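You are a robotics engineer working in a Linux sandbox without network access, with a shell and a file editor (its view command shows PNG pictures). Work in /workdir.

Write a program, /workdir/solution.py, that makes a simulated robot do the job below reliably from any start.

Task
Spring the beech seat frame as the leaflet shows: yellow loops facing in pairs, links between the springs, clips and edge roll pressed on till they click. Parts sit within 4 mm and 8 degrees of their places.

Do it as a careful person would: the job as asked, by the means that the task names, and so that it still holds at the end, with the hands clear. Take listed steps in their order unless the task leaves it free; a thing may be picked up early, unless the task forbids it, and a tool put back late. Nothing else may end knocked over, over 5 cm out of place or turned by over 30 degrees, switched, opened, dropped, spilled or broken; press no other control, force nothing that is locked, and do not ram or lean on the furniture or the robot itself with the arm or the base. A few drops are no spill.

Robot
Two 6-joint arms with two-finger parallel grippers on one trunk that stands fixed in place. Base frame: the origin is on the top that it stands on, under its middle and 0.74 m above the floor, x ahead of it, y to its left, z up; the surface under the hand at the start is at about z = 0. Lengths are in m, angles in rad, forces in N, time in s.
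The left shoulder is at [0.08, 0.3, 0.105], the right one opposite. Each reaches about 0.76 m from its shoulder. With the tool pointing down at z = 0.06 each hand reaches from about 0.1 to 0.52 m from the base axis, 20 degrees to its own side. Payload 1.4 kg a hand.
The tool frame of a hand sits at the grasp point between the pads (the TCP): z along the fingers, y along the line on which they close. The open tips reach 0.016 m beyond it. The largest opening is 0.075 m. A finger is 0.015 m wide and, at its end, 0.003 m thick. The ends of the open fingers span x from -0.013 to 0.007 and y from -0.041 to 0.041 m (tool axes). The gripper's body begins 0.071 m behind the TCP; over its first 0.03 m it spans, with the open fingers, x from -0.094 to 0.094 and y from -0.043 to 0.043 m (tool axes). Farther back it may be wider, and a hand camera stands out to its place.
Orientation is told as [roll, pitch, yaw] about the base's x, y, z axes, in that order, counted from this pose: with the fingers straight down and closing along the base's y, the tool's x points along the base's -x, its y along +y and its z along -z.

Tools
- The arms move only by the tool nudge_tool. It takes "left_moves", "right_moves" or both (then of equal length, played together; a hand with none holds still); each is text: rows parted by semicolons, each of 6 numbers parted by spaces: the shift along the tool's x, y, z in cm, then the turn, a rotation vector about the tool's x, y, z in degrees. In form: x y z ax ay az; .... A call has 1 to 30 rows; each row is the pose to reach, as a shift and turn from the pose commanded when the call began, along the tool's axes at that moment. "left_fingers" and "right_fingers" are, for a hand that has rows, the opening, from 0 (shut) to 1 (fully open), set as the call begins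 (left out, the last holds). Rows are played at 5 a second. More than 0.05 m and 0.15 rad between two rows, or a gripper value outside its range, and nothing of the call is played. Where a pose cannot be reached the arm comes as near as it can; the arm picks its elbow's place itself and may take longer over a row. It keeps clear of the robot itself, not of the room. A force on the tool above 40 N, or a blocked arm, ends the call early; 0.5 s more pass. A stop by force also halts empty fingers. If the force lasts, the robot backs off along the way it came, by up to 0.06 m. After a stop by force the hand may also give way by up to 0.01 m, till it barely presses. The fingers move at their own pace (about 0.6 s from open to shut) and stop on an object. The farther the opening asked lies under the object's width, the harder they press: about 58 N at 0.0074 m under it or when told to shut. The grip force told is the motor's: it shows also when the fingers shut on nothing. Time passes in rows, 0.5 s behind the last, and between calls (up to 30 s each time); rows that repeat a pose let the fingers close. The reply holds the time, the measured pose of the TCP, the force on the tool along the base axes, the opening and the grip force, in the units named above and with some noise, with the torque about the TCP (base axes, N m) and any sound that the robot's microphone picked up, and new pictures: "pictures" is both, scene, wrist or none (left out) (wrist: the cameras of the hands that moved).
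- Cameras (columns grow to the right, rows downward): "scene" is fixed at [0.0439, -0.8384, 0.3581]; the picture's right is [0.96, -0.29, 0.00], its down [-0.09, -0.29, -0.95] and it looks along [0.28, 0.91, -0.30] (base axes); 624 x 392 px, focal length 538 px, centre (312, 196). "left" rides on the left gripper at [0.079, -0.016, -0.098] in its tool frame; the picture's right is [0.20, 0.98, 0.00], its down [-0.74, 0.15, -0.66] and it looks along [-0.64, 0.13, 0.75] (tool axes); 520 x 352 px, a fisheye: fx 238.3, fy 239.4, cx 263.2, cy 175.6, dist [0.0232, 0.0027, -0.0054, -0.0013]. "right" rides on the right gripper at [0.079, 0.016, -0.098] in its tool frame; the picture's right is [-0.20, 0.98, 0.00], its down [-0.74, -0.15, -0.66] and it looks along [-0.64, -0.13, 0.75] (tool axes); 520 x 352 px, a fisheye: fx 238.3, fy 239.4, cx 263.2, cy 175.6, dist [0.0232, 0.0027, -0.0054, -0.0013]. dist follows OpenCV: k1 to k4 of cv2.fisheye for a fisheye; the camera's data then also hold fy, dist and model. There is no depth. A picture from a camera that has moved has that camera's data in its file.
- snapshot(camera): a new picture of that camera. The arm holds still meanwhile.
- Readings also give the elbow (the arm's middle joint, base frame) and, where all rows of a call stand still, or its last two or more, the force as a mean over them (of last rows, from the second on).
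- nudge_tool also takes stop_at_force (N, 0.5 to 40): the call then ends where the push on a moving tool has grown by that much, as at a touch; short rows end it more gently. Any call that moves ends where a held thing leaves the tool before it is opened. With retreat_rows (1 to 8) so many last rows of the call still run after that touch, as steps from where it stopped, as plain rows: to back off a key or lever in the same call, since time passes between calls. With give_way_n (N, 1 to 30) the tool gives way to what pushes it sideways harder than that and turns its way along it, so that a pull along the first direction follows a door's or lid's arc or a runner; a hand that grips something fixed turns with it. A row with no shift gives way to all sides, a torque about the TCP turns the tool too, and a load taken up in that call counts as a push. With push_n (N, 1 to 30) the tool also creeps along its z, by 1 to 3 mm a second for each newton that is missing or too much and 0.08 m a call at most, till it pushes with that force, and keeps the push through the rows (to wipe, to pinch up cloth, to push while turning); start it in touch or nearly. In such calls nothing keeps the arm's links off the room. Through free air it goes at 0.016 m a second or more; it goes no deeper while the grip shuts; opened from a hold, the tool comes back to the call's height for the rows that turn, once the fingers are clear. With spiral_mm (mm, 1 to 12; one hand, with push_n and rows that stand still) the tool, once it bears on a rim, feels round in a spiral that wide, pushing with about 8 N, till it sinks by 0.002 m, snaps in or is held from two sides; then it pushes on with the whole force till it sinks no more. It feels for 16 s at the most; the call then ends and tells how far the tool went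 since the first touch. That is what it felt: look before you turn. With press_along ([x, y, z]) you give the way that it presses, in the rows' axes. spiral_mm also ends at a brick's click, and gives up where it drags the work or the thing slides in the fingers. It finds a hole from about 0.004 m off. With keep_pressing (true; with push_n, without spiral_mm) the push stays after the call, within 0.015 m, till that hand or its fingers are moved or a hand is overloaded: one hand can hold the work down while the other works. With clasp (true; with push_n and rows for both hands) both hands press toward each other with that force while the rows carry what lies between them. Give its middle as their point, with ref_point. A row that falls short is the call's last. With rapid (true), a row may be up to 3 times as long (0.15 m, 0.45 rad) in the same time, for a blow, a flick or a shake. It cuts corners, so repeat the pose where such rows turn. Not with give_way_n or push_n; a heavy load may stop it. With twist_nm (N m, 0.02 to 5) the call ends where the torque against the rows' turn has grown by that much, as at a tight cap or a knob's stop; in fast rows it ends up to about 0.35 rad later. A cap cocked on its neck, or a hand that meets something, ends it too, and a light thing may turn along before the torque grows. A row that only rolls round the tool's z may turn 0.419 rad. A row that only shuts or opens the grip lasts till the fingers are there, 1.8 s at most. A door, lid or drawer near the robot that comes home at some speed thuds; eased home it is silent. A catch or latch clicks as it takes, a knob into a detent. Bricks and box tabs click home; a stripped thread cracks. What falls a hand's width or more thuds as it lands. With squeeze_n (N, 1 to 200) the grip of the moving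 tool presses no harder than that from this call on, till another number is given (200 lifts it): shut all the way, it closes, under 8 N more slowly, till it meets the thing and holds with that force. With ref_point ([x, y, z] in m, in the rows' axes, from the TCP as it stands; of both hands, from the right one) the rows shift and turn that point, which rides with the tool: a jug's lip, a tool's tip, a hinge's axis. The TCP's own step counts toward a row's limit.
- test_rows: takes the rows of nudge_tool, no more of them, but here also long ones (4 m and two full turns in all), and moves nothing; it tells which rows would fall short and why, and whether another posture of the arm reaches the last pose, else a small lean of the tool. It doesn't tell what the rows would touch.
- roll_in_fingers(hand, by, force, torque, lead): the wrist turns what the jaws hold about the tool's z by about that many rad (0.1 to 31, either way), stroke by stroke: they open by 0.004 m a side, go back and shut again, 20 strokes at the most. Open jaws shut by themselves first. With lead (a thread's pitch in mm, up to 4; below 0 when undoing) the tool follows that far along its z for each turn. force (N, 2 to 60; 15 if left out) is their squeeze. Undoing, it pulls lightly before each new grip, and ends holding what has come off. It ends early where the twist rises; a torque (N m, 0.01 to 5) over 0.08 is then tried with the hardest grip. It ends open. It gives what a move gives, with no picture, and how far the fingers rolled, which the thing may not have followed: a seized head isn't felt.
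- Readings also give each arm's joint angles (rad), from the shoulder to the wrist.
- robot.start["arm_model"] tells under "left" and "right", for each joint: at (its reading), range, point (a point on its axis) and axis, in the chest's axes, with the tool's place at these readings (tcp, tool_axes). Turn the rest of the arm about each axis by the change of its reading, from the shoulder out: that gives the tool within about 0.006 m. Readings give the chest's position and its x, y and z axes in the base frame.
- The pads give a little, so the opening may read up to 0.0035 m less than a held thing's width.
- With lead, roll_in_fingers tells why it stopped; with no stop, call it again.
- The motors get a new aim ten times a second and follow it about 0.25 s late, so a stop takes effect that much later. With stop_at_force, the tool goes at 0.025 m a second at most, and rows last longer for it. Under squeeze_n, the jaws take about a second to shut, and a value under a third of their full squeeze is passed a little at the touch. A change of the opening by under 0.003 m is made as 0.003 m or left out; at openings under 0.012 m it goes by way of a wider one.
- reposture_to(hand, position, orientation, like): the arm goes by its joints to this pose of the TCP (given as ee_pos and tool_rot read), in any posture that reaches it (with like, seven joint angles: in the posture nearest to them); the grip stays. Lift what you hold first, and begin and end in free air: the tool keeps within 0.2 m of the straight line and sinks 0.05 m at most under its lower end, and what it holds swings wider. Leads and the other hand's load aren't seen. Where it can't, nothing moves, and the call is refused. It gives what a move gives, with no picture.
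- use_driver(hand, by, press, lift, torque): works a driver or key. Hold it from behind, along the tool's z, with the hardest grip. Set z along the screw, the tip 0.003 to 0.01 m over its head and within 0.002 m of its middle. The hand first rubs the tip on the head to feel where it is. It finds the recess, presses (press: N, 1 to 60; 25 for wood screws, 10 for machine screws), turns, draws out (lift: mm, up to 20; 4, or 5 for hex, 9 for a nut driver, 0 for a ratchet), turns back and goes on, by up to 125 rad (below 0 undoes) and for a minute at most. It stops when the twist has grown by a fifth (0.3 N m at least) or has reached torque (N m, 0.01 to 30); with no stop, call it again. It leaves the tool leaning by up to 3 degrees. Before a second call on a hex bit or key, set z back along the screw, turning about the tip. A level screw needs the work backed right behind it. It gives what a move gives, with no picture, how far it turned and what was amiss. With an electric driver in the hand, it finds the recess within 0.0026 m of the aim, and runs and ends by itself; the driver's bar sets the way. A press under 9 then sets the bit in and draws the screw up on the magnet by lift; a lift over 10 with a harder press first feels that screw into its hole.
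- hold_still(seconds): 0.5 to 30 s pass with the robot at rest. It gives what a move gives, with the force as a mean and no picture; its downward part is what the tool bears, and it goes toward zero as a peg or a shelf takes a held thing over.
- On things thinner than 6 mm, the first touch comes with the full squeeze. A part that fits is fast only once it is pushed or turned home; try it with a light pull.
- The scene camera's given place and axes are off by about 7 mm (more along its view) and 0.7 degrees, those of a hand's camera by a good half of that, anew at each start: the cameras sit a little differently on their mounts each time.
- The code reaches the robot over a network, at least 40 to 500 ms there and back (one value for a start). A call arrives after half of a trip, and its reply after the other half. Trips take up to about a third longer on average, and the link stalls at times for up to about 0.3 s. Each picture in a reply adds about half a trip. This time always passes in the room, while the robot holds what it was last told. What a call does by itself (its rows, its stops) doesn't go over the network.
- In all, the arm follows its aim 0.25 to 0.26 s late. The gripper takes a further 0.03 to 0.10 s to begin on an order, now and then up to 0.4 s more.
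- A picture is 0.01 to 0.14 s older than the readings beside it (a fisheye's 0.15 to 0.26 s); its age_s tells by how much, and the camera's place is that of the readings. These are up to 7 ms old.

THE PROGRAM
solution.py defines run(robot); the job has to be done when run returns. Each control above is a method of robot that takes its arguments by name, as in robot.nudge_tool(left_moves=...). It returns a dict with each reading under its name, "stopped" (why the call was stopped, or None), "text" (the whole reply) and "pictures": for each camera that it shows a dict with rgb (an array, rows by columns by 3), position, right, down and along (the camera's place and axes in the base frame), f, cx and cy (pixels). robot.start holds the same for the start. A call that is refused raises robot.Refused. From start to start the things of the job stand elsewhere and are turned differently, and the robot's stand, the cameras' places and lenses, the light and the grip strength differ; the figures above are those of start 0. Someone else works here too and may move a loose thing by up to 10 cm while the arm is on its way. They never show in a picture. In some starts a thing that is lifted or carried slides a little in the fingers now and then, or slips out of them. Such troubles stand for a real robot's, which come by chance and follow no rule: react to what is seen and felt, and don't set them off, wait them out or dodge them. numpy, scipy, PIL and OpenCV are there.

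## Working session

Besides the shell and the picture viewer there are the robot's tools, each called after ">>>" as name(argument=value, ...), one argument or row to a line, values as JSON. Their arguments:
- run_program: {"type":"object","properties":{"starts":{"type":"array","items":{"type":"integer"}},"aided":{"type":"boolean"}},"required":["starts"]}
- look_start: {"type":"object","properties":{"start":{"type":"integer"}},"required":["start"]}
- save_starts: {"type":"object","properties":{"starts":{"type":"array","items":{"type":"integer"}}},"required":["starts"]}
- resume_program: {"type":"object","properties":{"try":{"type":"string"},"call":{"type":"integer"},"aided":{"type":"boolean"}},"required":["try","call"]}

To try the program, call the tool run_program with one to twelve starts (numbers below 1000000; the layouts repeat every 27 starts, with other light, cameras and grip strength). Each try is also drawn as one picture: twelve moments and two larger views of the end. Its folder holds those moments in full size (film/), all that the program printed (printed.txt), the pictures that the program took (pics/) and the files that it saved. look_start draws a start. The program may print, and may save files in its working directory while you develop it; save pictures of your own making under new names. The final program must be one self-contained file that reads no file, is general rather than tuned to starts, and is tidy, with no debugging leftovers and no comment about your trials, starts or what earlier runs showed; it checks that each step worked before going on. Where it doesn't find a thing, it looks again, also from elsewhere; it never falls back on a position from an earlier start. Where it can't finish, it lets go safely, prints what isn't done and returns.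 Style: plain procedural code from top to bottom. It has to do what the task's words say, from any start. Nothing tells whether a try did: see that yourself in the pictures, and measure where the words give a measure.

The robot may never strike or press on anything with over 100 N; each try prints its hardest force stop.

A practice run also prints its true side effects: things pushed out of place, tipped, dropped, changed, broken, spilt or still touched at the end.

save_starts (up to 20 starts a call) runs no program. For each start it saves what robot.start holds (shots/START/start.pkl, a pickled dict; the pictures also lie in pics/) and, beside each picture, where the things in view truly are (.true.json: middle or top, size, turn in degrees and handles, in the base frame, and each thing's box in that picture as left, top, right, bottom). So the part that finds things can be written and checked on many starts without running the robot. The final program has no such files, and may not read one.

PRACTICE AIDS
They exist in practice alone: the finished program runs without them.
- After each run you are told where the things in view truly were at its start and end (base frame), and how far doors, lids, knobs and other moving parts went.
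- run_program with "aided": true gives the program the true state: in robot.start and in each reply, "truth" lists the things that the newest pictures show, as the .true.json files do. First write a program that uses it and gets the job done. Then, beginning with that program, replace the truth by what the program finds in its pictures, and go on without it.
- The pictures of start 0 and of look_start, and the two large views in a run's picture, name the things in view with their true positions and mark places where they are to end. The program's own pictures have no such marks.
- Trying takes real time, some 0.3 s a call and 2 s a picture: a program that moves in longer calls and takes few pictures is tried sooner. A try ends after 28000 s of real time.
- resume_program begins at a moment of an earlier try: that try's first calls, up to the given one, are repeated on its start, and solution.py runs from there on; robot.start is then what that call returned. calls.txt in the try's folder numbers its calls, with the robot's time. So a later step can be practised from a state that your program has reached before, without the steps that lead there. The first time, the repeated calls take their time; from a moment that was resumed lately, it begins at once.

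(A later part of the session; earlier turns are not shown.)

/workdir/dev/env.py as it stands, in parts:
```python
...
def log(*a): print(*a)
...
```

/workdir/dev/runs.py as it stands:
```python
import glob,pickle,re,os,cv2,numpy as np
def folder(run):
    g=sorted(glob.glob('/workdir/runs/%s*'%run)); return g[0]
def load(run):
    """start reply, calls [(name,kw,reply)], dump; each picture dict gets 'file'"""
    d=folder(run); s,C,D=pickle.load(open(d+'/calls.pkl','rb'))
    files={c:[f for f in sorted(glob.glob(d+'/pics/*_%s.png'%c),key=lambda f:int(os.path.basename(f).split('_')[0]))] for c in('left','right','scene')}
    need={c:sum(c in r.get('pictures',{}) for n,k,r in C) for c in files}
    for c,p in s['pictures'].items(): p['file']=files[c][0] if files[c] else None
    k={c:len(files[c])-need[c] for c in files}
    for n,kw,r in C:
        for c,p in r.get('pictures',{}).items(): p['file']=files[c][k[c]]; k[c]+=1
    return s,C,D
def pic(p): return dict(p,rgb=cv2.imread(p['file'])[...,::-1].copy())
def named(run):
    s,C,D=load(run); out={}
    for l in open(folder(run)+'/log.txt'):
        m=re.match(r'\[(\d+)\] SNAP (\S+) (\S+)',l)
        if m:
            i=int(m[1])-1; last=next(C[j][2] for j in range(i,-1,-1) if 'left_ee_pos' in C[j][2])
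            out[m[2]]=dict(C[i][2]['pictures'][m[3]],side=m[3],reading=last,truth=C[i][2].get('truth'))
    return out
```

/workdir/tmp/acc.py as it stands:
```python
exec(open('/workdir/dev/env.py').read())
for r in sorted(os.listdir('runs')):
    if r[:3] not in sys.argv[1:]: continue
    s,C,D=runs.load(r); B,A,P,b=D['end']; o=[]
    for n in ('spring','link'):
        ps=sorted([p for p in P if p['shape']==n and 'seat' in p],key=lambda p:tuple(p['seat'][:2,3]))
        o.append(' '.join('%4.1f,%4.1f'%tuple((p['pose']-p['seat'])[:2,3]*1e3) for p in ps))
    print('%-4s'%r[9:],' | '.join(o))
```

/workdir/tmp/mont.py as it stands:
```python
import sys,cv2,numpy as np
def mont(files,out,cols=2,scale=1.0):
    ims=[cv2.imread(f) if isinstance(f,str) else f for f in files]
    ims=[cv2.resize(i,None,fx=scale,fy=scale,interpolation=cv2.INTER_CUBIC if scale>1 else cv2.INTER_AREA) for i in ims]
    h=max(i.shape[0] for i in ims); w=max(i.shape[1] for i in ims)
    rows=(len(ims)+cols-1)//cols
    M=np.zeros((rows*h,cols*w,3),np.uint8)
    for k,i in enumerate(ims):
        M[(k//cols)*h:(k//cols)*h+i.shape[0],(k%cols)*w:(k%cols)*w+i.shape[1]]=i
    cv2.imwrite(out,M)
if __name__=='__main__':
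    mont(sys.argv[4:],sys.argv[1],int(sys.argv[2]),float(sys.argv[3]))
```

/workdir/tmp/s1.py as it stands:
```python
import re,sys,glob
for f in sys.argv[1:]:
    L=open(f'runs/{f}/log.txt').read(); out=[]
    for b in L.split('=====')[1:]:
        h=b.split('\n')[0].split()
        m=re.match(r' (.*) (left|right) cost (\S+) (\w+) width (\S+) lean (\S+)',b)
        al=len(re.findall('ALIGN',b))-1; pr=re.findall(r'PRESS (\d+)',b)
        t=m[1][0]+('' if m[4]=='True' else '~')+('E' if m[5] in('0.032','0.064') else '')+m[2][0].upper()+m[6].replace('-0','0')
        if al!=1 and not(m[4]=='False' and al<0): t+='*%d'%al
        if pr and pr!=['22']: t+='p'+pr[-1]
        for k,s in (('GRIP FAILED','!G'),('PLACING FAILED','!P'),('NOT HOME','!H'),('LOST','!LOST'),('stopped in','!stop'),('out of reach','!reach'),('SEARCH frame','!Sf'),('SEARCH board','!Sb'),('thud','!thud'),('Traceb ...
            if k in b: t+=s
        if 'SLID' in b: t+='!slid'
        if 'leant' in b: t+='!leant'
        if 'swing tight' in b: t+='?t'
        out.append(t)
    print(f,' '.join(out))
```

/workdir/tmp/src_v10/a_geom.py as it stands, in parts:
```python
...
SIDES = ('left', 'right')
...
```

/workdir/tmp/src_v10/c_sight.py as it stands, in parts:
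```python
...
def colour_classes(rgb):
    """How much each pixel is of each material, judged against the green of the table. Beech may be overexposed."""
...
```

>>> save_starts(
  starts=[5020,5021,5022,5023,5024,5025,5026,5027,5028,5029,5030,5031,5032,5033,5034,5035,5036,5037,5038,5039],
)

```text
shots/5020: start.pkl, pics/000_scene.true.json, pics/000_right.true.json, pics/000_left.true.json
shots/5021: start.pkl, pics/000_scene.true.json, pics/000_right.true.json, pics/000_left.true.json
shots/5022: start.pkl, pics/000_scene.true.json, pics/000_right.true.json, pics/000_left.true.json
shots/5023: start.pkl, pics/000_scene.true.json, pics/000_right.true.json, pics/000_left.true.json
shots/5024: start.pkl, pics/000_scene.true.json, pics/000_right.true.json, pics/000_left.true.json
shots/5025: start.pkl, pics/000_scene.true.json, pics/000_right.true.json, pics/000_left.true.json
shots/5026: start.pkl, pics/000_scene.true.json, pics/000_right.true.json, pics/000_left.true.json
shots/5027: start.pkl, pics/000_scene.true.json, pics/000_right.true.json, pics/000_left.true.json
shots/5028: start.pkl, pics/000_scene.true.json, pics/000_right.true.json, pics/000_left.true.json
shots/5029: start.pkl, pics/000_scene.true.json, pics/000_right.true.json, pics/000_left.true.json
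shots/5030: start.pkl, pics/000_scene.true.json, pics/000_right.true.json, pics/000_left.true.json
shots/5031: start.pkl, pics/000_scene.true.json, pics/000_right.true.json, pics/000_left.true.json
shots/5032: start.pkl, pics/000_scene.true.json, pics/000_right.true.json, pics/000_left.true.json
shots/5033: start.pkl, pics/000_scene.true.json, pics/000_right.true.json, pics/000_left.true.json
shots/5034: start.pkl, pics/000_scene.true.json, pics/000_right.true.json, pics/000_left.true.json
shots/5035: start.pkl, pics/000_scene.true.json, pics/000_right.true.json, pics/000_left.true.json
shots/5036: start.pkl, pics/000_scene.true.json, pics/000_right.true.json, pics/000_left.true.json
shots/5037: start.pkl, pics/000_scene.true.json, pics/000_right.true.json, pics/000_left.true.json
shots/5038: start.pkl, pics/000_scene.true.json, pics/000_right.true.json, pics/000_left.true.json
shots/5039: start.pkl, pics/000_scene.true.json, pics/000_right.true.json, pics/000_left.true.json
```

>>> save_starts(
  starts=[5040,5041,5042,5043,5044,5045,5046,5047,5048,5049,5050,5051,5052,5053,5054,5055,5056,5057,5058,5059],
)

```text
shots/5040: start.pkl, pics/000_scene.true.json, pics/000_right.true.json, pics/000_left.true.json
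shots/5041: start.pkl, pics/000_scene.true.json, pics/000_right.true.json, pics/000_left.true.json
shots/5042: start.pkl, pics/000_scene.true.json, pics/000_right.true.json, pics/000_left.true.json
shots/5043: start.pkl, pics/000_scene.true.json, pics/000_right.true.json, pics/000_left.true.json
shots/5044: start.pkl, pics/000_scene.true.json, pics/000_right.true.json, pics/000_left.true.json
shots/5045: start.pkl, pics/000_scene.true.json, pics/000_right.true.json, pics/000_left.true.json
shots/5046: start.pkl, pics/000_scene.true.json, pics/000_right.true.json, pics/000_left.true.json
shots/5047: start.pkl, pics/000_scene.true.json, pics/000_right.true.json, pics/000_left.true.json
shots/5048: start.pkl, pics/000_scene.true.json, pics/000_right.true.json, pics/000_left.true.json
shots/5049: start.pkl, pics/000_scene.true.json, pics/000_right.true.json, pics/000_left.true.json
shots/5050: start.pkl, pics/000_scene.true.json, pics/000_right.true.json, pics/000_left.true.json
shots/5051: start.pkl, pics/000_scene.true.json, pics/000_right.true.json, pics/000_left.true.json
shots/5052: start.pkl, pics/000_scene.true.json, pics/000_right.true.json, pics/000_left.true.json
shots/5053: start.pkl, pics/000_scene.true.json, pics/000_right.true.json, pics/000_left.true.json
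shots/5054: start.pkl, pics/000_scene.true.json, pics/000_right.true.json, pics/000_left.true.json
shots/5055: start.pkl, pics/000_scene.true.json, pics/000_right.true.json, pics/000_left.true.json
shots/5056: start.pkl, pics/000_scene.true.json, pics/000_right.true.json, pics/000_left.true.json
shots/5057: start.pkl, pics/000_scene.true.json, pics/000_right.true.json, pics/000_left.true.json
shots/5058: start.pkl, pics/000_scene.true.json, pics/000_right.true.json, pics/000_left.true.json
shots/5059: start.pkl, pics/000_scene.true.json, pics/000_right.true.json, pics/000_left.true.json
```

>>> save_starts(
  starts=[5060,5061,5062,5063,5064,5065,5066,5067,5068,5069,5070,5071,5072,5073,5074,5075,5076,5077,5078,5079],
)

```text
shots/5060: start.pkl, pics/000_scene.true.json, pics/000_right.true.json, pics/000_left.true.json
shots/5061: start.pkl, pics/000_scene.true.json, pics/000_right.true.json, pics/000_left.true.json
shots/5062: start.pkl, pics/000_scene.true.json, pics/000_right.true.json, pics/000_left.true.json
shots/5063: start.pkl, pics/000_scene.true.json, pics/000_right.true.json, pics/000_left.true.json
shots/5064: start.pkl, pics/000_scene.true.json, pics/000_right.true.json, pics/000_left.true.json
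shots/5065: start.pkl, pics/000_scene.true.json, pics/000_right.true.json, pics/000_left.true.json
shots/5066: start.pkl, pics/000_scene.true.json, pics/000_right.true.json, pics/000_left.true.json
shots/5067: start.pkl, pics/000_scene.true.json, pics/000_right.true.json, pics/000_left.true.json
shots/5068: start.pkl, pics/000_scene.true.json, pics/000_right.true.json, pics/000_left.true.json
shots/5069: start.pkl, pics/000_scene.true.json, pics/000_right.true.json, pics/000_left.true.json
shots/5070: start.pkl, pics/000_scene.true.json, pics/000_right.true.json, pics/000_left.true.json
shots/5071: start.pkl, pics/000_scene.true.json, pics/000_right.true.json, pics/000_left.true.json
shots/5072: start.pkl, pics/000_scene.true.json, pics/000_right.true.json, pics/000_left.true.json
shots/5073: start.pkl, pics/000_scene.true.json, pics/000_right.true.json, pics/000_left.true.json
shots/5074: start.pkl, pics/000_scene.true.json, pics/000_right.true.json, pics/000_left.true.json
shots/5075: start.pkl, pics/000_scene.true.json, pics/000_right.true.json, pics/000_left.true.json
shots/5076: start.pkl, pics/000_scene.true.json, pics/000_right.true.json, pics/000_left.true.json
shots/5077: start.pkl, pics/000_scene.true.json, pics/000_right.true.json, pics/000_left.true.json
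shots/5078: start.pkl, pics/000_scene.true.json, pics/000_right.true.json, pics/000_left.true.json
shots/5079: start.pkl, pics/000_scene.true.json, pics/000_right.true.json, pics/000_left.true.json
```

>>> save_starts(
  starts=[5080,5081,5082,5083,5084,5085,5086,5087,5088,5089,5090,5091,5092,5093,5094,5095,5096,5097,5098,5099],
)

```text
shots/5080: start.pkl, pics/000_scene.true.json, pics/000_right.true.json, pics/000_left.true.json
shots/5081: start.pkl, pics/000_scene.true.json, pics/000_right.true.json, pics/000_left.true.json
shots/5082: start.pkl, pics/000_scene.true.json, pics/000_right.true.json, pics/000_left.true.json
shots/5083: start.pkl, pics/000_scene.true.json, pics/000_right.true.json, pics/000_left.true.json
shots/5084: start.pkl, pics/000_scene.true.json, pics/000_right.true.json, pics/000_left.true.json
shots/5085: start.pkl, pics/000_scene.true.json, pics/000_right.true.json, pics/000_left.true.json
shots/5086: start.pkl, pics/000_scene.true.json, pics/000_right.true.json, pics/000_left.true.json
shots/5087: start.pkl, pics/000_scene.true.json, pics/000_right.true.json, pics/000_left.true.json
shots/5088: start.pkl, pics/000_scene.true.json, pics/000_right.true.json, pics/000_left.true.json
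shots/5089: start.pkl, pics/000_scene.true.json, pics/000_right.true.json, pics/000_left.true.json
shots/5090: start.pkl, pics/000_scene.true.json, pics/000_right.true.json, pics/000_left.true.json
shots/5091: start.pkl, pics/000_scene.true.json, pics/000_right.true.json, pics/000_left.true.json
shots/5092: start.pkl, pics/000_scene.true.json, pics/000_right.true.json, pics/000_left.true.json
shots/5093: start.pkl, pics/000_scene.true.json, pics/000_right.true.json, pics/000_left.true.json
shots/5094: start.pkl, pics/000_scene.true.json, pics/000_right.true.json, pics/000_left.true.json
shots/5095: start.pkl, pics/000_scene.true.json, pics/000_right.true.json, pics/000_left.true.json
shots/5096: start.pkl, pics/000_scene.true.json, pics/000_right.true.json, pics/000_left.true.json
shots/5097: start.pkl, pics/000_scene.true.json, pics/000_right.true.json, pics/000_left.true.json
shots/5098: start.pkl, pics/000_scene.true.json, pics/000_right.true.json, pics/000_left.true.json
shots/5099: start.pkl, pics/000_scene.true.json, pics/000_right.true.json, pics/000_left.true.json
```

```bash
cd /workdir && cat > tmp/z1.py <<'E'
exec(open('/workdir/dev/env.py').read())
rows=[]
for n in range(5000,5100):
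    st=pickle.load(open(f'shots/{n}/start.pkl','rb'))
    for side in SIDES:
        rgb=st['pictures'][side]['rgb'].astype(np.float32)
        c=colour_classes(rgb); t=cv2.erode((c['table']>0.6).astype(np.uint8),np.ones((5,5),np.uint8))>0
        yy,xx=np.indices(t.shape); t&=np.hypot(xx-260,yy-176)<240
        m=np.median(rgb[t],axis=0) if t.sum()>100 else np.ones(3)
        g=rgb.mean(2); noise=np.median(np.abs((g-cv2.blur(g,(3,3)))[t])) if t.sum()>100 else 0
        s=cv2.GaussianBlur(g,(0,0),0.7); gr=np.hypot(cv2.Sobel(s,cv2.CV_32F,1,0),cv2.Sobel(s,cv2.CV_32F,0,1)); s2=cv2.GaussianBlur(g,(0,0),2.5); gr2=np.hypot(cv2.Sobel(s2,cv2.CV_32F,1,0),cv2.Sobel(s2,cv2.CV_32F,0,1))
        sharp=np.percentile(gr[250:],99)/np.percentile(gr2[250:],99)
        rows.append((n,side=='left',t.mean(),np.log(m[0]/m[1]),np.log(m[2]/m[1]),m[1],noise,noise/m[1]*100,sharp))
R=np.array(rows); pickle.dump(R,open('tmp/z1.pkl','wb'))
for k,name in enumerate(['tableshare','red','blue','bright','noise','relnoise','sharp'],2):
    o=np.argsort(R[:,k]); print(name,'median %.2f'%np.median(R[:,k]),'low',[(int(R[i,0]),'RL'[int(R[i,1])],round(R[i,k],2)) for i in o[:4]],'high',[(int(R[i,0]),'RL'[int(R[i,1])],round(R[i,k],2)) for i in o[-4:]])
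E
python3 tmp/z1.py | sed 's/np.float64//g'
```

```text
tableshare median 0.35 low [(5011, 'R', (0.26)), (5065, 'R', (0.26)), (5059, 'R', (0.27)), (5005, 'R', (0.27))] high [(5097, 'L', (0.41)), (5004, 'L', (0.41)), (5031, 'L', (0.43)), (5058, 'L', (0.44))]
red median -0.20 low [(5084, 'L', (-0.35)), (5048, 'R', (-0.31)), (5057, 'R', (-0.29)), (5052, 'L', (-0.29))] high [(5094, 'L', (-0.12)), (5099, 'R', (-0.11)), (5099, 'L', (-0.11)), (5076, 'L', (-0.09))]
blue median -0.17 low [(5003, 'R', (-0.26)), (5045, 'L', (-0.26)), (5099, 'L', (-0.25)), (5006, 'R', (-0.25))] high [(5004, 'L', (-0.09)), (5084, 'L', (-0.09)), (5068, 'R', (-0.09)), (5014, 'R', (-0.09))]
bright median 115.00 low [(5038, 'R', (80.0)), (5062, 'L', (89.0)), (5036, 'L', (90.0)), (5051, 'L', (90.0))] high [(5016, 'L', (146.0)), (5060, 'R', (147.0)), (5042, 'R', (149.0)), (5042, 'L', (152.0))]
noise median 0.67 low [(5058, 'R', (0.33)), (5088, 'R', (0.33)), (5081, 'L', (0.33)), (5005, 'R', (0.37))] high [(5045, 'R', (1.22)), (5050, 'R', (1.26)), (5007, 'L', (1.26)), (5017, 'L', (1.26))]
relnoise median 0.59 low [(5058, 'R', (0.25)), (5042, 'R', (0.25)), (5088, 'R', (0.27)), (5002, 'R', (0.29))] high [(5095, 'R', (1.15)), (5017, 'L', (1.18)), (5059, 'L', (1.21)), (5044, 'L', (1.26))]
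sharp median 1.96 low [(5045, 'R', (1.63)), (5070, 'R', (1.63)), (5007, 'L', (1.63)), (5007, 'R', (1.66))] high [(5012, 'L', (2.3)), (5023, 'L', (2.31)), (5017, 'L', (2.31)), (5042, 'L', (2.34))]
```

>>> run_program(
  starts=[104,101,5084,5076,5099,5038,5042,5045,5007,5044,5060,5048],
)

```text
start 104: the program ran to its end; ended at 1036 s after 383 calls; force stops 0; side effects: none; picture: runs/044_start104/film.png
truly, at the start (base frame, m): beech seat frame middle [0.308, 0.186, 0.022], turned -80.0 degrees; zigzag spring middle [0.253, 0.502, 0.01], turned 7.0 degrees; zigzag spring middle [0.348, 0.507, 0.01], turned -1.0 degrees; zigzag spring middle [0.426, 0.536, 0.01], turned -1.0 degrees; zigzag spring middle [0.498, 0.55, 0.01], turned 0.0 degrees; spring link middle [0.351, -0.108, 0.01], turned -72.0 degrees; spring link middle [0.392, -0.24, 0.01], turned -55.0 degrees; spring link middle [0.594, -0.121, 0.01], turned -116.0 degrees; spring link middle [0.512, -0.169, 0.01], turned -75.0 degrees; spring clip middle [0.153, -0.125, 0.019], turned -60.0 degrees; spring clip middle [0.176, -0.165, 0.019], turned -60.0 degrees; spring clip middle [0.199, -0.204, 0.019], turned -60.0 degrees; spring clip middle [0.222, -0.244, 0.019], turned -60.0 degrees; spring clip middle [0.201, -0.097, 0.019], turned -60.0 degrees; spring clip middle [0.224, -0.137, 0.019], turned -60.0 degrees; spring clip middle [0.248, -0.176, 0.019], turned -60.0 degrees
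truly, at the end (base frame, m): beech seat frame middle [0.309, 0.186, 0.022], turned -80.0 degrees; zigzag spring middle [0.302, 0.279, 0.038], turned -80.0 degrees; zigzag spring middle [0.324, 0.156, 0.038], turned -80.0 degrees; zigzag spring middle [0.313, 0.217, 0.038], turned 100.0 degrees; zigzag spring middle [0.335, 0.096, 0.038], turned 100.0 degrees; spring link middle [0.307, 0.248, 0.048], turned -80.0 degrees; spring link middle [0.33, 0.127, 0.048], turned 100.0 degrees; spring link middle [0.344, 0.191, 0.048], turned -80.0 degrees; spring link middle [0.295, 0.182, 0.048], turned -80.0 degrees; spring clip middle [0.433, 0.177, 0.031], turned 100.0 degrees; spring clip middle [0.194, 0.26, 0.031], turned -80.0 degrees; spring clip middle [0.443, 0.116, 0.031], turned -80.0 degrees; spring clip middle [0.215, 0.138, 0.031], turned 100.0 degrees; spring clip middle [0.411, 0.299, 0.031], turned -80.0 degrees; spring clip middle [0.205, 0.199, 0.031], turned -80.0 degrees; spring clip middle [0.422, 0.238, 0.031], turned -80.0 degrees

start 101: the program ran to its end; ended at 1053 s after 396 calls; force stops 0; side effects: none; picture: runs/044_start101/film.png
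truly, at the start (base frame, m): beech seat frame middle [0.331, 0.212, 0.022], turned -173.0 degrees; zigzag spring middle [0.101, 0.529, 0.01], turned 7.0 degrees; zigzag spring middle [0.248, 0.561, 0.01], turned 27.0 degrees; zigzag spring middle [0.374, 0.6, 0.01], turned 1.0 degrees; zigzag spring middle [0.46, 0.585, 0.01], turned 8.0 degrees; spring link middle [0.353, -0.092, 0.01], turned -98.0 degrees; spring link middle [0.515, -0.133, 0.01], turned 72.0 degrees; spring link middle [0.424, -0.071, 0.01], turned 133.0 degrees; spring link middle [0.44, -0.232, 0.01], turned -112.0 degrees; spring clip middle [0.174, -0.115, 0.019], turned -72.0 degrees; spring clip middle [0.188, -0.159, 0.019], turned -72.0 degrees; spring clip middle [0.202, -0.203, 0.019], turned -72.0 degrees; spring clip middle [0.213, -0.054, 0.019], turned -72.0 degrees; spring clip middle [0.227, -0.098, 0.019], turned -72.0 degrees; spring clip middle [0.241, -0.142, 0.019], turned -72.0 degrees; spring clip middle [0.255, -0.186, 0.019], turned -72.0 degrees
truly, at the end (base frame, m): beech seat frame middle [0.33, 0.212, 0.022], turned -173.0 degrees; zigzag spring middle [0.422, 0.212, 0.038], turned -174.0 degrees; zigzag spring middle [0.301, 0.198, 0.038], turned -174.0 degrees; zigzag spring middle [0.362, 0.205, 0.038], turned 6.0 degrees; zigzag spring middle [0.24, 0.192, 0.038], turned 6.0 degrees; spring link middle [0.271, 0.196, 0.048], turned 6.0 degrees; spring link middle [0.329, 0.226, 0.048], turned -174.0 degrees; spring link middle [0.391, 0.209, 0.048], turned -173.0 degrees; spring link middle [0.334, 0.177, 0.048], turned -174.0 degrees; spring clip middle [0.375, 0.096, 0.031], turned 7.0 degrees; spring clip middle [0.288, 0.308, 0.031], turned 7.0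 degrees; spring clip middle [0.227, 0.301, 0.031], turned -174.0 degrees; spring clip middle [0.437, 0.103, 0.031], turned 6.0 degrees; spring clip middle [0.411, 0.322, 0.031], turned 7.0 degrees; spring clip middle [0.35, 0.315, 0.031], turned 6.0 degrees; spring clip middle [0.252, 0.082, 0.031], turned 7.0 degrees

start 5084: the program ran to its end; ended at 1016 s after 401 calls; force stops 0; side effects: none; picture: runs/044_start5084/film.png
truly, at the start (base frame, m): beech seat frame middle [0.308, 0.037, 0.022], turned -84.0 degrees; zigzag spring middle [0.238, 0.393, 0.01], turned 15.0 degrees; zigzag spring middle [0.344, 0.386, 0.01], turned 3.0 degrees; zigzag spring middle [0.419, 0.365, 0.01], turned 0.0 degrees; zigzag spring middle [0.523, 0.351, 0.01], turned -7.0 degrees; spring link middle [0.446, -0.305, 0.01], turned -97.0 degrees; spring link middle [0.375, -0.411, 0.01], turned 108.0 degrees; spring link middle [0.397, -0.289, 0.01], turned -112.0 degrees; spring link middle [0.519, -0.388, 0.01], turned -77.0 degrees; spring clip middle [0.213, -0.276, 0.019], turned -116.0 degrees; spring clip middle [0.193, -0.317, 0.019], turned -116.0 degrees; spring clip middle [0.172, -0.358, 0.019], turned -116.0 degrees; spring clip middle [0.152, -0.4, 0.019], turned -116.0 degrees; spring clip middle [0.263, -0.301, 0.019], turned -116.0 degrees; spring clip middle [0.243, -0.342, 0.019], turned -116.0 degrees; spring clip middle [0.223, -0.383, 0.019], turned -116.0 degrees
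truly, at the end (base frame, m): beech seat frame middle [0.308, 0.037, 0.022], turned -84.0 degrees; zigzag spring middle [0.327, -0.054, 0.038], turned 96.0 degrees; zigzag spring middle [0.307, 0.13, 0.038], turned -84.0 degrees; zigzag spring middle [0.32, 0.008, 0.038], turned -84.0 degrees; zigzag spring middle [0.314, 0.069, 0.038], turned 96.0 degrees; spring link middle [0.323, -0.024, 0.048], turned -84.0 degrees; spring link middle [0.311, 0.098, 0.048], turned -84.0 degrees; spring link middle [0.293, 0.035, 0.048], turned -84.0 degrees; spring link middle [0.341, 0.04, 0.048], turned 96.0 degrees; spring clip middle [0.424, 0.08, 0.031], turned -84.0 degrees; spring clip middle [0.198, 0.119, 0.031], turned 96.0 degrees; spring clip middle [0.437, -0.043, 0.031], turned -84.0 degrees; spring clip middle [0.205, 0.057, 0.031], turned -84.0 degrees; spring clip middle [0.417, 0.142, 0.031], turned -84.0 degrees; spring clip middle [0.211, -0.005, 0.031], turned -83.0 degrees; edge roll middle [0.173, 0.023, 0.045], turned 96.0 degrees

start 5076: the program ran to its end; ended at 1025 s after 368 calls; force stops 0; side effects: none; picture: runs/044_start5076/film.png
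truly, at the start (base frame, m): beech seat frame middle [0.32, 0.131, 0.022], turned 102.0 degrees; zigzag spring middle [0.255, 0.474, 0.01], turned -8.0 degrees; zigzag spring middle [0.339, 0.472, 0.01], turned 0.0 degrees; zigzag spring middle [0.431, 0.491, 0.01], turned -179.0 degrees; zigzag spring middle [0.503, 0.458, 0.01], turned -2.0 degrees; spring link middle [0.356, -0.218, 0.01], turned -91.0 degrees; spring link middle [0.413, -0.17, 0.01], turned -102.0 degrees; spring link middle [0.471, -0.177, 0.01], turned -76.0 degrees; spring link middle [0.548, -0.21, 0.01], turned 174.0 degrees; spring clip middle [0.242, -0.203, 0.019], turned -91.0 degrees; spring clip middle [0.241, -0.249, 0.019], turned -91.0 degrees; spring clip middle [0.24, -0.295, 0.019], turned -91.0 degrees; spring clip middle [0.24, -0.341, 0.019], turned -91.0 degrees; spring clip middle [0.298, -0.204, 0.019], turned -91.0 degrees; spring clip middle [0.297, -0.25, 0.019], turned -91.0 degrees; spring clip middle [0.296, -0.296, 0.019], turned -91.0 degrees
truly, at the end (base frame, m): beech seat frame middle [0.32, 0.131, 0.022], turned 102.0 degrees; zigzag spring middle [0.303, 0.157, 0.038], turned 102.0 degrees; zigzag spring middle [0.315, 0.098, 0.038], turned -78.0 degrees; zigzag spring middle [0.328, 0.038, 0.038], turned 102.0 degrees; zigzag spring middle [0.29, 0.22, 0.038], turned -79.0 degrees; spring link middle [0.32, 0.068, 0.048], turned -78.0 degrees; spring link middle [0.296, 0.188, 0.048], turned -80.0 degrees; spring link middle [0.284, 0.122, 0.048], turned -78.0 degrees; spring link middle [0.332, 0.132, 0.048], turned -78.0 degrees; spring clip middle [0.412, 0.182, 0.031], turned -78.0 degrees; spring clip middle [0.399, 0.242, 0.031], turned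 -78.0 degrees; spring clip middle [0.208, 0.076, 0.031], turned -78.0 degrees; spring clip middle [0.183, 0.198, 0.031], turned 102.0 degrees; spring clip middle [0.424, 0.121, 0.031], turned -78.0 degrees; spring clip middle [0.221, 0.016, 0.031], turned -78.0 degrees; spring clip middle [0.437, 0.06, 0.031], turned -78.0 degrees

start 5099: the program ran to its end; ended at 1017 s after 388 calls; force stops 0; side effects: none; picture: runs/044_start5099/film.png
truly, at the start (base frame, m): beech seat frame middle [0.308, 0.186, 0.022], turned -80.0 degrees; zigzag spring middle [0.253, 0.502, 0.01], turned 7.0 degrees; zigzag spring middle [0.348, 0.507, 0.01], turned -1.0 degrees; zigzag spring middle [0.426, 0.536, 0.01], turned -1.0 degrees; zigzag spring middle [0.498, 0.55, 0.01], turned 0.0 degrees; spring link middle [0.351, -0.108, 0.01], turned -72.0 degrees; spring link middle [0.392, -0.24, 0.01], turned -55.0 degrees; spring link middle [0.594, -0.121, 0.01], turned -116.0 degrees; spring link middle [0.512, -0.169, 0.01], turned -75.0 degrees; spring clip middle [0.153, -0.125, 0.019], turned -60.0 degrees; spring clip middle [0.176, -0.165, 0.019], turned -60.0 degrees; spring clip middle [0.199, -0.204, 0.019], turned -60.0 degrees; spring clip middle [0.222, -0.244, 0.019], turned -60.0 degrees; spring clip middle [0.201, -0.097, 0.019], turned -60.0 degrees; spring clip middle [0.224, -0.137, 0.019], turned -60.0 degrees; spring clip middle [0.248, -0.176, 0.019], turned -60.0 degrees
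truly, at the end (base frame, m): beech seat frame middle [0.308, 0.186, 0.022], turned -80.0 degrees; zigzag spring middle [0.302, 0.28, 0.038], turned -80.0 degrees; zigzag spring middle [0.323, 0.158, 0.038], turned -80.0 degrees; zigzag spring middle [0.312, 0.217, 0.038], turned 99.0 degrees; zigzag spring middle [0.334, 0.097, 0.038], turned 100.0 degrees; spring link middle [0.307, 0.249, 0.048], turned -81.0 degrees; spring link middle [0.329, 0.127, 0.048], turned 101.0 degrees; spring link middle [0.341, 0.192, 0.048], turned -80.0 degrees; spring link middle [0.293, 0.183, 0.048], turned -80.0 degrees; spring clip middle [0.432, 0.177, 0.031], turned 100.0 degrees; spring clip middle [0.193, 0.26, 0.031], turned -80.0 degrees; spring clip middle [0.443, 0.116, 0.031], turned -80.0 degrees; spring clip middle [0.215, 0.138, 0.031], turned 100.0 degrees; spring clip middle [0.41, 0.299, 0.031], turned -80.0 degrees; spring clip middle [0.204, 0.199, 0.031], turned -80.0 degrees; spring clip middle [0.421, 0.238, 0.031], turned -80.0 degrees

start 5038: the program ran to its end; ended at 1165 s after 424 calls; force stops 0; side effects: none; picture: runs/044_start5038/film.png
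truly, at the start (base frame, m): beech seat frame middle [0.423, 0.12, 0.022], turned -93.0 degrees; zigzag spring middle [0.207, 0.461, 0.01], turned -28.0 degrees; zigzag spring middle [0.355, 0.5, 0.01], turned 0.0 degrees; zigzag spring middle [0.433, 0.479, 0.01], turned -1.0 degrees; zigzag spring middle [0.526, 0.447, 0.01], turned 1.0 degrees; spring link middle [0.527, -0.196, 0.01], turned -89.0 degrees; spring link middle [0.543, -0.284, 0.01], turned -109.0 degrees; spring link middle [0.431, -0.237, 0.01], turned -82.0 degrees; spring link middle [0.598, -0.202, 0.01], turned -109.0 degrees; spring clip middle [0.273, -0.22, 0.019], turned -80.0 degrees; spring clip middle [0.281, -0.265, 0.019], turned -80.0 degrees; spring clip middle [0.288, -0.311, 0.019], turned -80.0 degrees; spring clip middle [0.296, -0.356, 0.019], turned -80.0 degrees; spring clip middle [0.328, -0.21, 0.019], turned -80.0 degrees; spring clip middle [0.336, -0.256, 0.019], turned -80.0 degrees; spring clip middle [0.344, -0.301, 0.019], turned -80.0 degrees
truly, at the end (base frame, m): beech seat frame middle [0.423, 0.12, 0.022], turned -93.0 degrees; zigzag spring middle [0.429, 0.027, 0.038], turned 87.0 degrees; zigzag spring middle [0.437, 0.212, 0.038], turned -93.0 degrees; zigzag spring middle [0.433, 0.089, 0.038], turned -93.0 degrees; zigzag spring middle [0.435, 0.149, 0.038], turned 88.0 degrees; spring link middle [0.41, 0.12, 0.048], turned -93.0 degrees; spring link middle [0.437, 0.18, 0.048], turned 88.0 degrees; spring link middle [0.432, 0.059, 0.048], turned -94.0 degrees; spring link middle [0.458, 0.118, 0.048], turned -93.0 degrees; spring clip middle [0.327, 0.218, 0.031], turned -92.0 degrees; spring clip middle [0.544, 0.146, 0.031], turned -92.0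 degrees; spring clip middle [0.324, 0.156, 0.031], turned 87.0 degrees; spring clip middle [0.319, 0.032, 0.031], turned -93.0 degrees; spring clip middle [0.542, 0.084, 0.031], turned -92.0 degrees; spring clip middle [0.539, 0.022, 0.031], turned -93.0 degrees; spring clip middle [0.547, 0.208, 0.031], turned -92.0 degrees

start 5042: the program ran to its end; ended at 1075 s after 408 calls; force stops 0; side effects: none; picture: runs/044_start5042/film.png
truly, at the start (base frame, m): beech seat frame middle [0.331, 0.212, 0.022], turned -173.0 degrees; zigzag spring middle [0.101, 0.529, 0.01], turned 7.0 degrees; zigzag spring middle [0.248, 0.561, 0.01], turned 27.0 degrees; zigzag spring middle [0.374, 0.6, 0.01], turned 1.0 degrees; zigzag spring middle [0.46, 0.585, 0.01], turned 8.0 degrees; spring link middle [0.353, -0.092, 0.01], turned -98.0 degrees; spring link middle [0.515, -0.133, 0.01], turned 72.0 degrees; spring link middle [0.424, -0.071, 0.01], turned 133.0 degrees; spring link middle [0.44, -0.232, 0.01], turned -112.0 degrees; spring clip middle [0.16, -0.071, 0.019], turned -72.0 degrees; spring clip middle [0.174, -0.115, 0.019], turned -72.0 degrees; spring clip middle [0.188, -0.159, 0.019], turned -72.0 degrees; spring clip middle [0.202, -0.203, 0.019], turned -72.0 degrees; spring clip middle [0.213, -0.054, 0.019], turned -72.0 degrees; spring clip middle [0.227, -0.098, 0.019], turned -72.0 degrees; spring clip middle [0.241, -0.142, 0.019], turned -72.0 degrees
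truly, at the end (base frame, m): beech seat frame middle [0.33, 0.212, 0.022], turned -173.0 degrees; zigzag spring middle [0.301, 0.198, 0.038], turned -173.0 degrees; zigzag spring middle [0.363, 0.206, 0.038], turned 7.0 degrees; zigzag spring middle [0.424, 0.213, 0.038], turned -173.0 degrees; zigzag spring middle [0.24, 0.192, 0.038], turned 6.0 degrees; spring link middle [0.271, 0.195, 0.048], turned 6.0 degrees; spring link middle [0.328, 0.226, 0.048], turned 6.0 degrees; spring link middle [0.392, 0.21, 0.048], turned -174.0 degrees; spring link middle [0.334, 0.178, 0.048], turned -174.0 degrees; spring clip middle [0.35, 0.315, 0.031], turned -173.0 degrees; spring clip middle [0.411, 0.322, 0.031], turned -174.0 degrees; spring clip middle [0.227, 0.301, 0.031], turned -173.0 degrees; spring clip middle [0.437, 0.103, 0.031], turned 6.0 degrees; spring clip middle [0.288, 0.308, 0.031], turned -174.0 degrees; spring clip middle [0.375, 0.096, 0.031], turned 6.0 degrees; spring clip middle [0.314, 0.089, 0.031], turned 6.0 degrees

start 5045: the program ran to its end; ended at 1275 s after 416 calls; force stops 0; side effects: none; picture: runs/044_start5045/film.png
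truly, at the start (base frame, m): beech seat frame middle [0.308, 0.186, 0.022], turned -80.0 degrees; zigzag spring middle [0.253, 0.502, 0.01], turned 7.0 degrees; zigzag spring middle [0.348, 0.507, 0.01], turned -1.0 degrees; zigzag spring middle [0.426, 0.536, 0.01], turned -1.0 degrees; zigzag spring middle [0.498, 0.55, 0.01], turned 0.0 degrees; spring link middle [0.351, -0.108, 0.01], turned -72.0 degrees; spring link middle [0.392, -0.24, 0.01], turned -55.0 degrees; spring link middle [0.594, -0.121, 0.01], turned -116.0 degrees; spring link middle [0.512, -0.169, 0.01], turned -75.0 degrees; spring clip middle [0.153, -0.125, 0.019], turned -60.0 degrees; spring clip middle [0.176, -0.165, 0.019], turned -60.0 degrees; spring clip middle [0.199, -0.204, 0.019], turned -60.0 degrees; spring clip middle [0.222, -0.244, 0.019], turned -60.0 degrees; spring clip middle [0.201, -0.097, 0.019], turned -60.0 degrees; spring clip middle [0.224, -0.137, 0.019], turned -60.0 degrees; spring clip middle [0.248, -0.176, 0.019], turned -60.0 degrees
truly, at the end (base frame, m): beech seat frame middle [0.308, 0.186, 0.022], turned -80.0 degrees; zigzag spring middle [0.302, 0.279, 0.038], turned -80.0 degrees; zigzag spring middle [0.322, 0.158, 0.038], turned -80.0 degrees; zigzag spring middle [0.312, 0.216, 0.038], turned 101.0 degrees; zigzag spring middle [0.334, 0.097, 0.038], turned 100.0 degrees; spring link middle [0.307, 0.247, 0.048], turned -81.0 degrees; spring link middle [0.329, 0.127, 0.048], turned 101.0 degrees; spring link middle [0.34, 0.191, 0.048], turned -80.0 degrees; spring link middle [0.293, 0.185, 0.048], turned -80.0 degrees; spring clip middle [0.193, 0.26, 0.031], turned -80.0 degrees; spring clip middle [0.204, 0.199, 0.031], turned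 -80.0 degrees; spring clip middle [0.215, 0.138, 0.031], turned 100.0 degrees; spring clip middle [0.41, 0.299, 0.031], turned -80.0 degrees; spring clip middle [0.421, 0.238, 0.031], turned -80.0 degrees; spring clip middle [0.443, 0.116, 0.031], turned -80.0 degrees; spring clip middle [0.226, 0.077, 0.031], turned -80.0 degrees

start 5007: the program ran to its end; ended at 1109 s after 383 calls; force stops 0; side effects: none; picture: runs/044_start5007/film.png
truly, at the start (base frame, m): beech seat frame middle [0.317, 0.186, 0.022], turned -80.0 degrees; zigzag spring middle [0.217, 0.534, 0.01], turned 11.0 degrees; zigzag spring middle [0.319, 0.554, 0.01], turned 9.0 degrees; zigzag spring middle [0.419, 0.509, 0.01], turned -1.0 degrees; zigzag spring middle [0.574, 0.513, 0.01], turned 37.0 degrees; spring link middle [0.533, -0.107, 0.01], turned -81.0 degrees; spring link middle [0.387, -0.237, 0.01], turned -117.0 degrees; spring link middle [0.397, -0.146, 0.01], turned -63.0 degrees; spring link middle [0.514, -0.229, 0.01], turned -118.0 degrees; spring clip middle [0.248, -0.104, 0.019], turned -118.0 degrees; spring clip middle [0.226, -0.145, 0.019], turned -118.0 degrees; spring clip middle [0.204, -0.185, 0.019], turned -118.0 degrees; spring clip middle [0.183, -0.226, 0.019], turned -118.0 degrees; spring clip middle [0.297, -0.13, 0.019], turned -118.0 degrees; spring clip middle [0.275, -0.171, 0.019], turned -118.0 degrees; spring clip middle [0.254, -0.212, 0.019], turned -118.0 degrees
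truly, at the end (base frame, m): beech seat frame middle [0.317, 0.186, 0.022], turned -80.0 degrees; zigzag spring middle [0.31, 0.279, 0.038], turned -80.0 degrees; zigzag spring middle [0.331, 0.158, 0.038], turned -80.0 degrees; zigzag spring middle [0.321, 0.217, 0.038], turned 100.0 degrees; zigzag spring middle [0.342, 0.097, 0.038], turned 100.0 degrees; spring link middle [0.302, 0.183, 0.048], turned -80.0 degrees; spring link middle [0.336, 0.128, 0.048], turned -80.0 degrees; spring link middle [0.316, 0.248, 0.048], turned -81.0 degrees; spring link middle [0.351, 0.19, 0.048], turned -80.0 degrees; spring clip middle [0.201, 0.26, 0.031], turned -80.0 degrees; spring clip middle [0.429, 0.238, 0.031], turned -80.0 degrees; spring clip middle [0.419, 0.299, 0.031], turned -80.0 degrees; spring clip middle [0.212, 0.199, 0.031], turned -80.0 degrees; spring clip middle [0.451, 0.116, 0.031], turned -80.0 degrees; spring clip middle [0.44, 0.177, 0.031], turned -80.0 degrees; spring clip middle [0.223, 0.138, 0.031], turned -80.0 degrees

start 5044: the program ran to its end; ended at 931 s after 355 calls; force stops 0; side effects: none; picture: runs/044_start5044/film.png
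truly, at the start (base frame, m): beech seat frame middle [0.359, 0.123, 0.022], turned -96.0 degrees; zigzag spring middle [0.178, 0.459, 0.01], turned 12.0 degrees; zigzag spring middle [0.331, 0.478, 0.01], turned -14.0 degrees; zigzag spring middle [0.428, 0.507, 0.01], turned -3.0 degrees; zigzag spring middle [0.505, 0.491, 0.01], turned 4.0 degrees; spring link middle [0.407, -0.148, 0.01], turned -25.0 degrees; spring link middle [0.392, -0.285, 0.01], turned -91.0 degrees; spring link middle [0.556, -0.185, 0.01], turned -60.0 degrees; spring link middle [0.483, -0.295, 0.01], turned -110.0 degrees; spring clip middle [0.213, -0.16, 0.019], turned -79.0 degrees; spring clip middle [0.222, -0.205, 0.019], turned -79.0 degrees; spring clip middle [0.231, -0.25, 0.019], turned -79.0 degrees; spring clip middle [0.24, -0.295, 0.019], turned -79.0 degrees; spring clip middle [0.267, -0.149, 0.019], turned -79.0 degrees; spring clip middle [0.276, -0.194, 0.019], turned -79.0 degrees; spring clip middle [0.286, -0.239, 0.019], turned -79.0 degrees
truly, at the end (base frame, m): beech seat frame middle [0.359, 0.123, 0.022], turned -96.0 degrees; zigzag spring middle [0.379, 0.214, 0.038], turned -96.0 degrees; zigzag spring middle [0.36, 0.029, 0.038], turned 84.0 degrees; zigzag spring middle [0.367, 0.092, 0.038], turned -95.0 degrees; zigzag spring middle [0.373, 0.151, 0.038], turned 84.0 degrees; spring link middle [0.375, 0.183, 0.048], turned -94.0 degrees; spring link middle [0.365, 0.061, 0.048], turned -96.0 degrees; spring link middle [0.395, 0.12, 0.048], turned 84.0 degrees; spring link middle [0.346, 0.123, 0.048], turned -96.0 degrees; spring clip middle [0.488, 0.203, 0.031], turned -96.0 degrees; spring clip middle [0.476, 0.08, 0.031], turned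 -96.0 degrees; spring clip middle [0.256, 0.102, 0.031], turned 84.0 degrees; spring clip middle [0.263, 0.164, 0.031], turned 84.0 degrees; spring clip middle [0.269, 0.225, 0.031], turned -95.0 degrees; spring clip middle [0.482, 0.142, 0.031], turned -95.0 degrees; spring clip middle [0.25, 0.04, 0.031], turned -95.0 degrees

start 5060: the program ran to its end; ended at 981 s after 362 calls; force stops 0; side effects: none; picture: runs/044_start5060/film.png
truly, at the start (base frame, m): beech seat frame middle [0.32, 0.029, 0.022], turned 82.0 degrees; zigzag spring middle [0.259, 0.396, 0.01], turned -6.0 degrees; zigzag spring middle [0.332, 0.361, 0.01], turned 0.0 degrees; zigzag spring middle [0.405, 0.337, 0.01], turned 4.0 degrees; zigzag spring middle [0.5, 0.362, 0.01], turned 4.0 degrees; spring link middle [0.352, -0.304, 0.01], turned -113.0 degrees; spring link middle [0.559, -0.319, 0.01], turned -77.0 degrees; spring link middle [0.55, -0.175, 0.01], turned -99.0 degrees; spring link middle [0.468, -0.337, 0.01], turned -124.0 degrees; spring clip middle [0.205, -0.294, 0.019], turned -95.0 degrees; spring clip middle [0.201, -0.34, 0.019], turned -95.0 degrees; spring clip middle [0.198, -0.386, 0.019], turned -95.0 degrees; spring clip middle [0.194, -0.431, 0.019], turned -95.0 degrees; spring clip middle [0.261, -0.298, 0.019], turned -95.0 degrees; spring clip middle [0.257, -0.344, 0.019], turned -95.0 degrees; spring clip middle [0.254, -0.39, 0.019], turned -95.0 degrees
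truly, at the end (base frame, m): beech seat frame middle [0.32, 0.029, 0.022], turned 82.0 degrees; zigzag spring middle [0.314, 0.06, 0.038], turned 82.0 degrees; zigzag spring middle [0.299, -0.063, 0.038], turned 83.0 degrees; zigzag spring middle [0.322, 0.121, 0.038], turned -98.0 degrees; zigzag spring middle [0.306, -0.001, 0.038], turned -97.0 degrees; spring link middle [0.302, -0.032, 0.048], turned -97.0 degrees; spring link middle [0.285, 0.034, 0.048], turned -98.0 degrees; spring link middle [0.335, 0.026, 0.048], turned -98.0 degrees; spring link middle [0.319, 0.091, 0.048], turned -98.0 degrees; spring clip middle [0.213, 0.137, 0.031], turned -98.0 degrees; spring clip middle [0.205, 0.075, 0.031], turned 83.0 degrees; spring clip middle [0.432, 0.107, 0.031], turned 83.0 degrees; spring clip middle [0.189, -0.048, 0.031], turned -97.0 degrees; spring clip middle [0.424, 0.046, 0.031], turned -97.0 degrees; spring clip middle [0.415, -0.015, 0.031], turned -98.0 degrees; spring clip middle [0.407, -0.077, 0.031], turned -97.0 degrees

start 5048: the program ran to its end; ended at 1074 s after 399 calls; force stops 0; side effects: none; picture: runs/044_start5048/film.png
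truly, at the start (base frame, m): beech seat frame middle [0.309, 0.076, 0.022], turned -84.0 degrees; zigzag spring middle [0.199, 0.403, 0.01], turned -5.0 degrees; zigzag spring middle [0.284, 0.4, 0.01], turned 4.0 degrees; zigzag spring middle [0.356, 0.434, 0.01], turned 2.0 degrees; zigzag spring middle [0.439, 0.406, 0.01], turned 7.0 degrees; spring link middle [0.343, -0.262, 0.01], turned -84.0 degrees; spring link middle [0.367, -0.363, 0.01], turned -59.0 degrees; spring link middle [0.437, -0.249, 0.01], turned -78.0 degrees; spring link middle [0.497, -0.303, 0.01], turned -85.0 degrees; spring clip middle [0.165, -0.273, 0.019], turned -69.0 degrees; spring clip middle [0.182, -0.316, 0.019], turned -69.0 degrees; spring clip middle [0.198, -0.359, 0.019], turned -69.0 degrees; spring clip middle [0.215, -0.402, 0.019], turned -69.0 degrees; spring clip middle [0.217, -0.253, 0.019], turned -69.0 degrees; spring clip middle [0.252, -0.286, 0.019], turned -50.0 degrees; spring clip middle [0.251, -0.338, 0.019], turned -69.0 degrees
truly, at the end (base frame, m): beech seat frame middle [0.309, 0.076, 0.022], turned -84.0 degrees; zigzag spring middle [0.321, 0.047, 0.038], turned -84.0 degrees; zigzag spring middle [0.315, 0.108, 0.038], turned 96.0 degrees; zigzag spring middle [0.309, 0.17, 0.038], turned -84.0 degrees; zigzag spring middle [0.328, -0.015, 0.038], turned 96.0 degrees; spring link middle [0.311, 0.139, 0.048], turned -84.0 degrees; spring link middle [0.325, 0.015, 0.048], turned 96.0 degrees; spring link middle [0.341, 0.08, 0.048], turned 96.0 degrees; spring link middle [0.294, 0.074, 0.048], turned 96.0 degrees; spring clip middle [0.419, 0.18, 0.031], turned 96.0 degrees; spring clip middle [0.206, 0.096, 0.031], turned 96.0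 degrees; spring clip middle [0.199, 0.158, 0.031], turned 96.0 degrees; spring clip middle [0.212, 0.035, 0.031], turned -84.0 degrees; spring clip middle [0.425, 0.119, 0.031], turned -85.0 degrees; spring clip middle [0.431, 0.057, 0.031], turned -84.0 degrees; spring clip middle [0.438, -0.005, 0.031], turned -84.0 degrees
```

```bash
cd /workdir; python3 tmp/s1.py $(ls runs | grep ^044); cat runs/044*/printed.txt; grep -h "tumbled?" runs/044*/log.txt | awk '{print $NF}' | sort -n | tail -8 | tr '\n' ' '; python3 tmp/acc.py 044
```

```text
044_start101 s~L0 sL0 sL0 sL10 sL5?t cEL20?t cL-15 cR15?t cR10*2 cL-5?t cL0 cL0 cL0?t lL15?t lL10 l~R15?t lL5?t l~R0?t lL5?t eL0p29
044_start104 sL0 sL0 s~L15 sL0*2 sL5?t cL-30*-1!G?t cL-30 cEL25 cEL20 cER15?t cL-5?t cL10*2 cR5?t cL0?t lR20 lL15?t lR40?t lR30?t eR15p29?t
044_start5007 sL0 sL0*2 s~L25 sL0 sL0?t cEL30!reach?t cEL0 cL25!reach cL20 cR20?t cL15?t cL15*-1!G cEL20!reach cR10*3?t lL30?t lR25?t lR35?t lR40*2?t eR15p29?t
044_start5038 sL10 sL0 sL10 sL10*2 c~R10 cL15 c~R5 cL25*2!reach c~R5 cL20*4 cR35!stop cEL30 cR-15*2 cR15*2 cR5 l~R15 lL-5 lR25 lR40 lR30 eR15p29
044_start5042 s~L5 sL15 sL0 sL10*-1!G sL15 sL0?t cL-20?t cEL20 cR15*3?t cR10*3 cL0?t cL-5*2 cL0 cL0?t lL15?t lL10 l~R15?t lL10?t l~R0?t lL10?t eL0p29
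044_start5044 sL5 sL0 sL-20 sL10 cEL25 cEL25*3 cEL15 cER20!reach cEL15 cR25*2 cR-10 cR5 lL30 lR15 lR30 lR25 eR15p29!reach
044_start5045 sL0 sL0!slid s~L15 sL0 sL0?t cL-30?t cER20*3?t cEL20?t cR-15*2?t cL0?t cL10 cR5!slid?t cL0?t lR20 lL15?t lR40?t lR30*3!H lL0?t eR15*3?t
044_start5048 sL10 sL5 s~L0 sL5 s~L10 sL15 c~R-30 cL10?t cR-35 cEL35?t cR25 cR-15*2 cR15 cR0 cR0 lR25 lR10 lR20 lR15 eR5p29
044_start5060 s~L0 sL10 sL-10 sL10 sL0 cER35 cR25*2 cER15 cR15 cR-10 cR10*2 cR0 cR0 lR20 lR10*-1!G lR10 lER20 lER20 eR25
044_start5076 sL-25 sL5 sL10 sL0 cEL35 cEL30 cEL25 cER25*3 cR30 cR20 cR10 cR5 lR35 lR20 lR20 lR30 e~R15 eL10
044_start5084 sL5 sL0 s~L10 sL5 s~L0 sL15 c~R0 cL5 cER30*2 cR-30!reach cER20 cER-10 cER-10*3 cR5 cR0 lR20 lR10*-1!G lR10 lR15 lR10 eR0*2p29
044_start5099 sL0 sL0 s~L15 sL0 sL5?t cL-30?t cEL25 cEL20 cER15*2?t cL-5?t cL10 cR5*2?t cL0?t lR20*-1!G lR20 lL15?t lR40?t lR30?t eR15?t
-0.16 -0.16 -0.15 -0.14 -0.14 -0.09 -0.07 -0.07 101  -0.4, 0.8 -0.1, 0.3 -0.4, 0.6 -0.3,-0.7 |  1.3, 1.0  0.0, 2.0  1.0, 1.4 -0.7, 1.0
104  -1.2,-0.8  0.5,-1.1  0.8,-1.4  0.1,-0.7 |  1.3,-1.3  2.5,-0.5  3.0, 1.0  1.7, 0.3
5007  0.6,-0.5  1.7,-0.4 -0.5,-0.6 -0.5,-0.5 |  1.0,-0.6  0.6,-0.6  2.5, 0.2 -0.7,-0.9
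5038 -0.4,-1.6 -1.0,-1.5 -0.2,-1.8  0.7,-1.2 |  2.3, 0.4  1.4, 0.8  2.1, 1.2 -0.6, 1.3
5042 -0.4, 0.6 -0.8,-0.1 -0.3, 0.1 -0.4,-0.7 |  0.7,-0.2  0.4, 0.9  0.0, 0.3 -0.1, 0.1
5044 -0.3, 0.3 -0.7,-0.5  0.5, 0.1  0.9, 0.2 |  0.7,-0.0  1.8, 0.9 -0.9, 2.1 -0.1, 1.9
5045 -1.9,-0.4  0.2,-0.9  0.2,-1.6 -0.3,-1.7 |  1.2,-0.9 -1.8,-0.4  2.1,-1.4  0.9,-0.9
5048 -0.9, 0.7  0.6, 0.9  0.1, 0.8  0.9, 0.2 | -0.3,-1.8 -0.1,-0.3 -0.6,-1.2  0.7, 0.9
5060  0.2,-1.1 -1.1,-0.8 -0.2,-1.1 -0.2,-0.8 | -1.7,-2.0 -1.3,-1.2 -0.2, 0.3 -0.4,-0.4
5076 -1.0,-0.2 -0.1,-0.1  0.1,-1.5  0.2,-0.5 | -0.8, 1.3 -1.9, 1.4 -1.6, 1.9 -1.1, 1.4
5084 -1.5,-0.4 -0.3,-1.1 -0.1,-1.2  0.7,-1.0 |  1.5,-0.5  0.4,-0.7  1.1,-0.8  1.7,-1.6
5099 -1.7, 0.4  0.5, 0.1 -0.9,-0.5 -0.4,-0.5 | -0.5, 0.6  1.1,-2.0  0.2,-0.4  1.1, 1.2
```

```bash
cd /workdir && cat tmp/acc.py; grep -n -E "SLID|NOT HOME|STOP|stopped" runs/044_start5045/log.txt runs/044_start5038/log.txt | cut -c1-220; for r in runs/044*; do echo -n "$r $(grep -o snap $r/log.txt | wc -l) $(grep -o -w pop $r/log.txt | wc -l); "; done
```

```text
exec(open('/workdir/dev/env.py').read())
for r in sorted(os.listdir('runs')):
    if r[:3] not in sys.argv[1:]: continue
    s,C,D=runs.load(r); B,A,P,b=D['end']; o=[]
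    for n in ('spring','link'):
        ps=sorted([p for p in P if p['shape']==n and 'seat' in p],key=lambda p:tuple(p['seat'][:2,3]))
        o.append(' '.join('%4.1f,%4.1f'%tuple((p['pose']-p['seat'])[:2,3]*1e3) for p in ps))
    print('%-4s'%r[9:],' | '.join(o))
runs/044_start5045/log.txt:56:[63] SLID
runs/044_start5045/log.txt:223:[248] SLID
runs/044_start5045/log.txt:326:[358] NOT HOME
runs/044_start5038/log.txt:207:[227] TEXT ['heard: snap', 'stops so far: 1', 'stopped in row 8 (right hand): the arm was blocked; the commanded pose is now the measured one'] stopped in row 8 (right hand): the arm was bl
runs/044_start101 9 0; runs/044_start104 9 0; runs/044_start5007 9 0; runs/044_start5038 9 0; runs/044_start5042 9 0; runs/044_start5044 9 0; runs/044_start5045 9 0; runs/044_start5048 9 0; runs/044_start5060 9 0; runs/044_start5076 9 0; runs/044_start5084 9 0; runs/044_start5099 9 0; 
```

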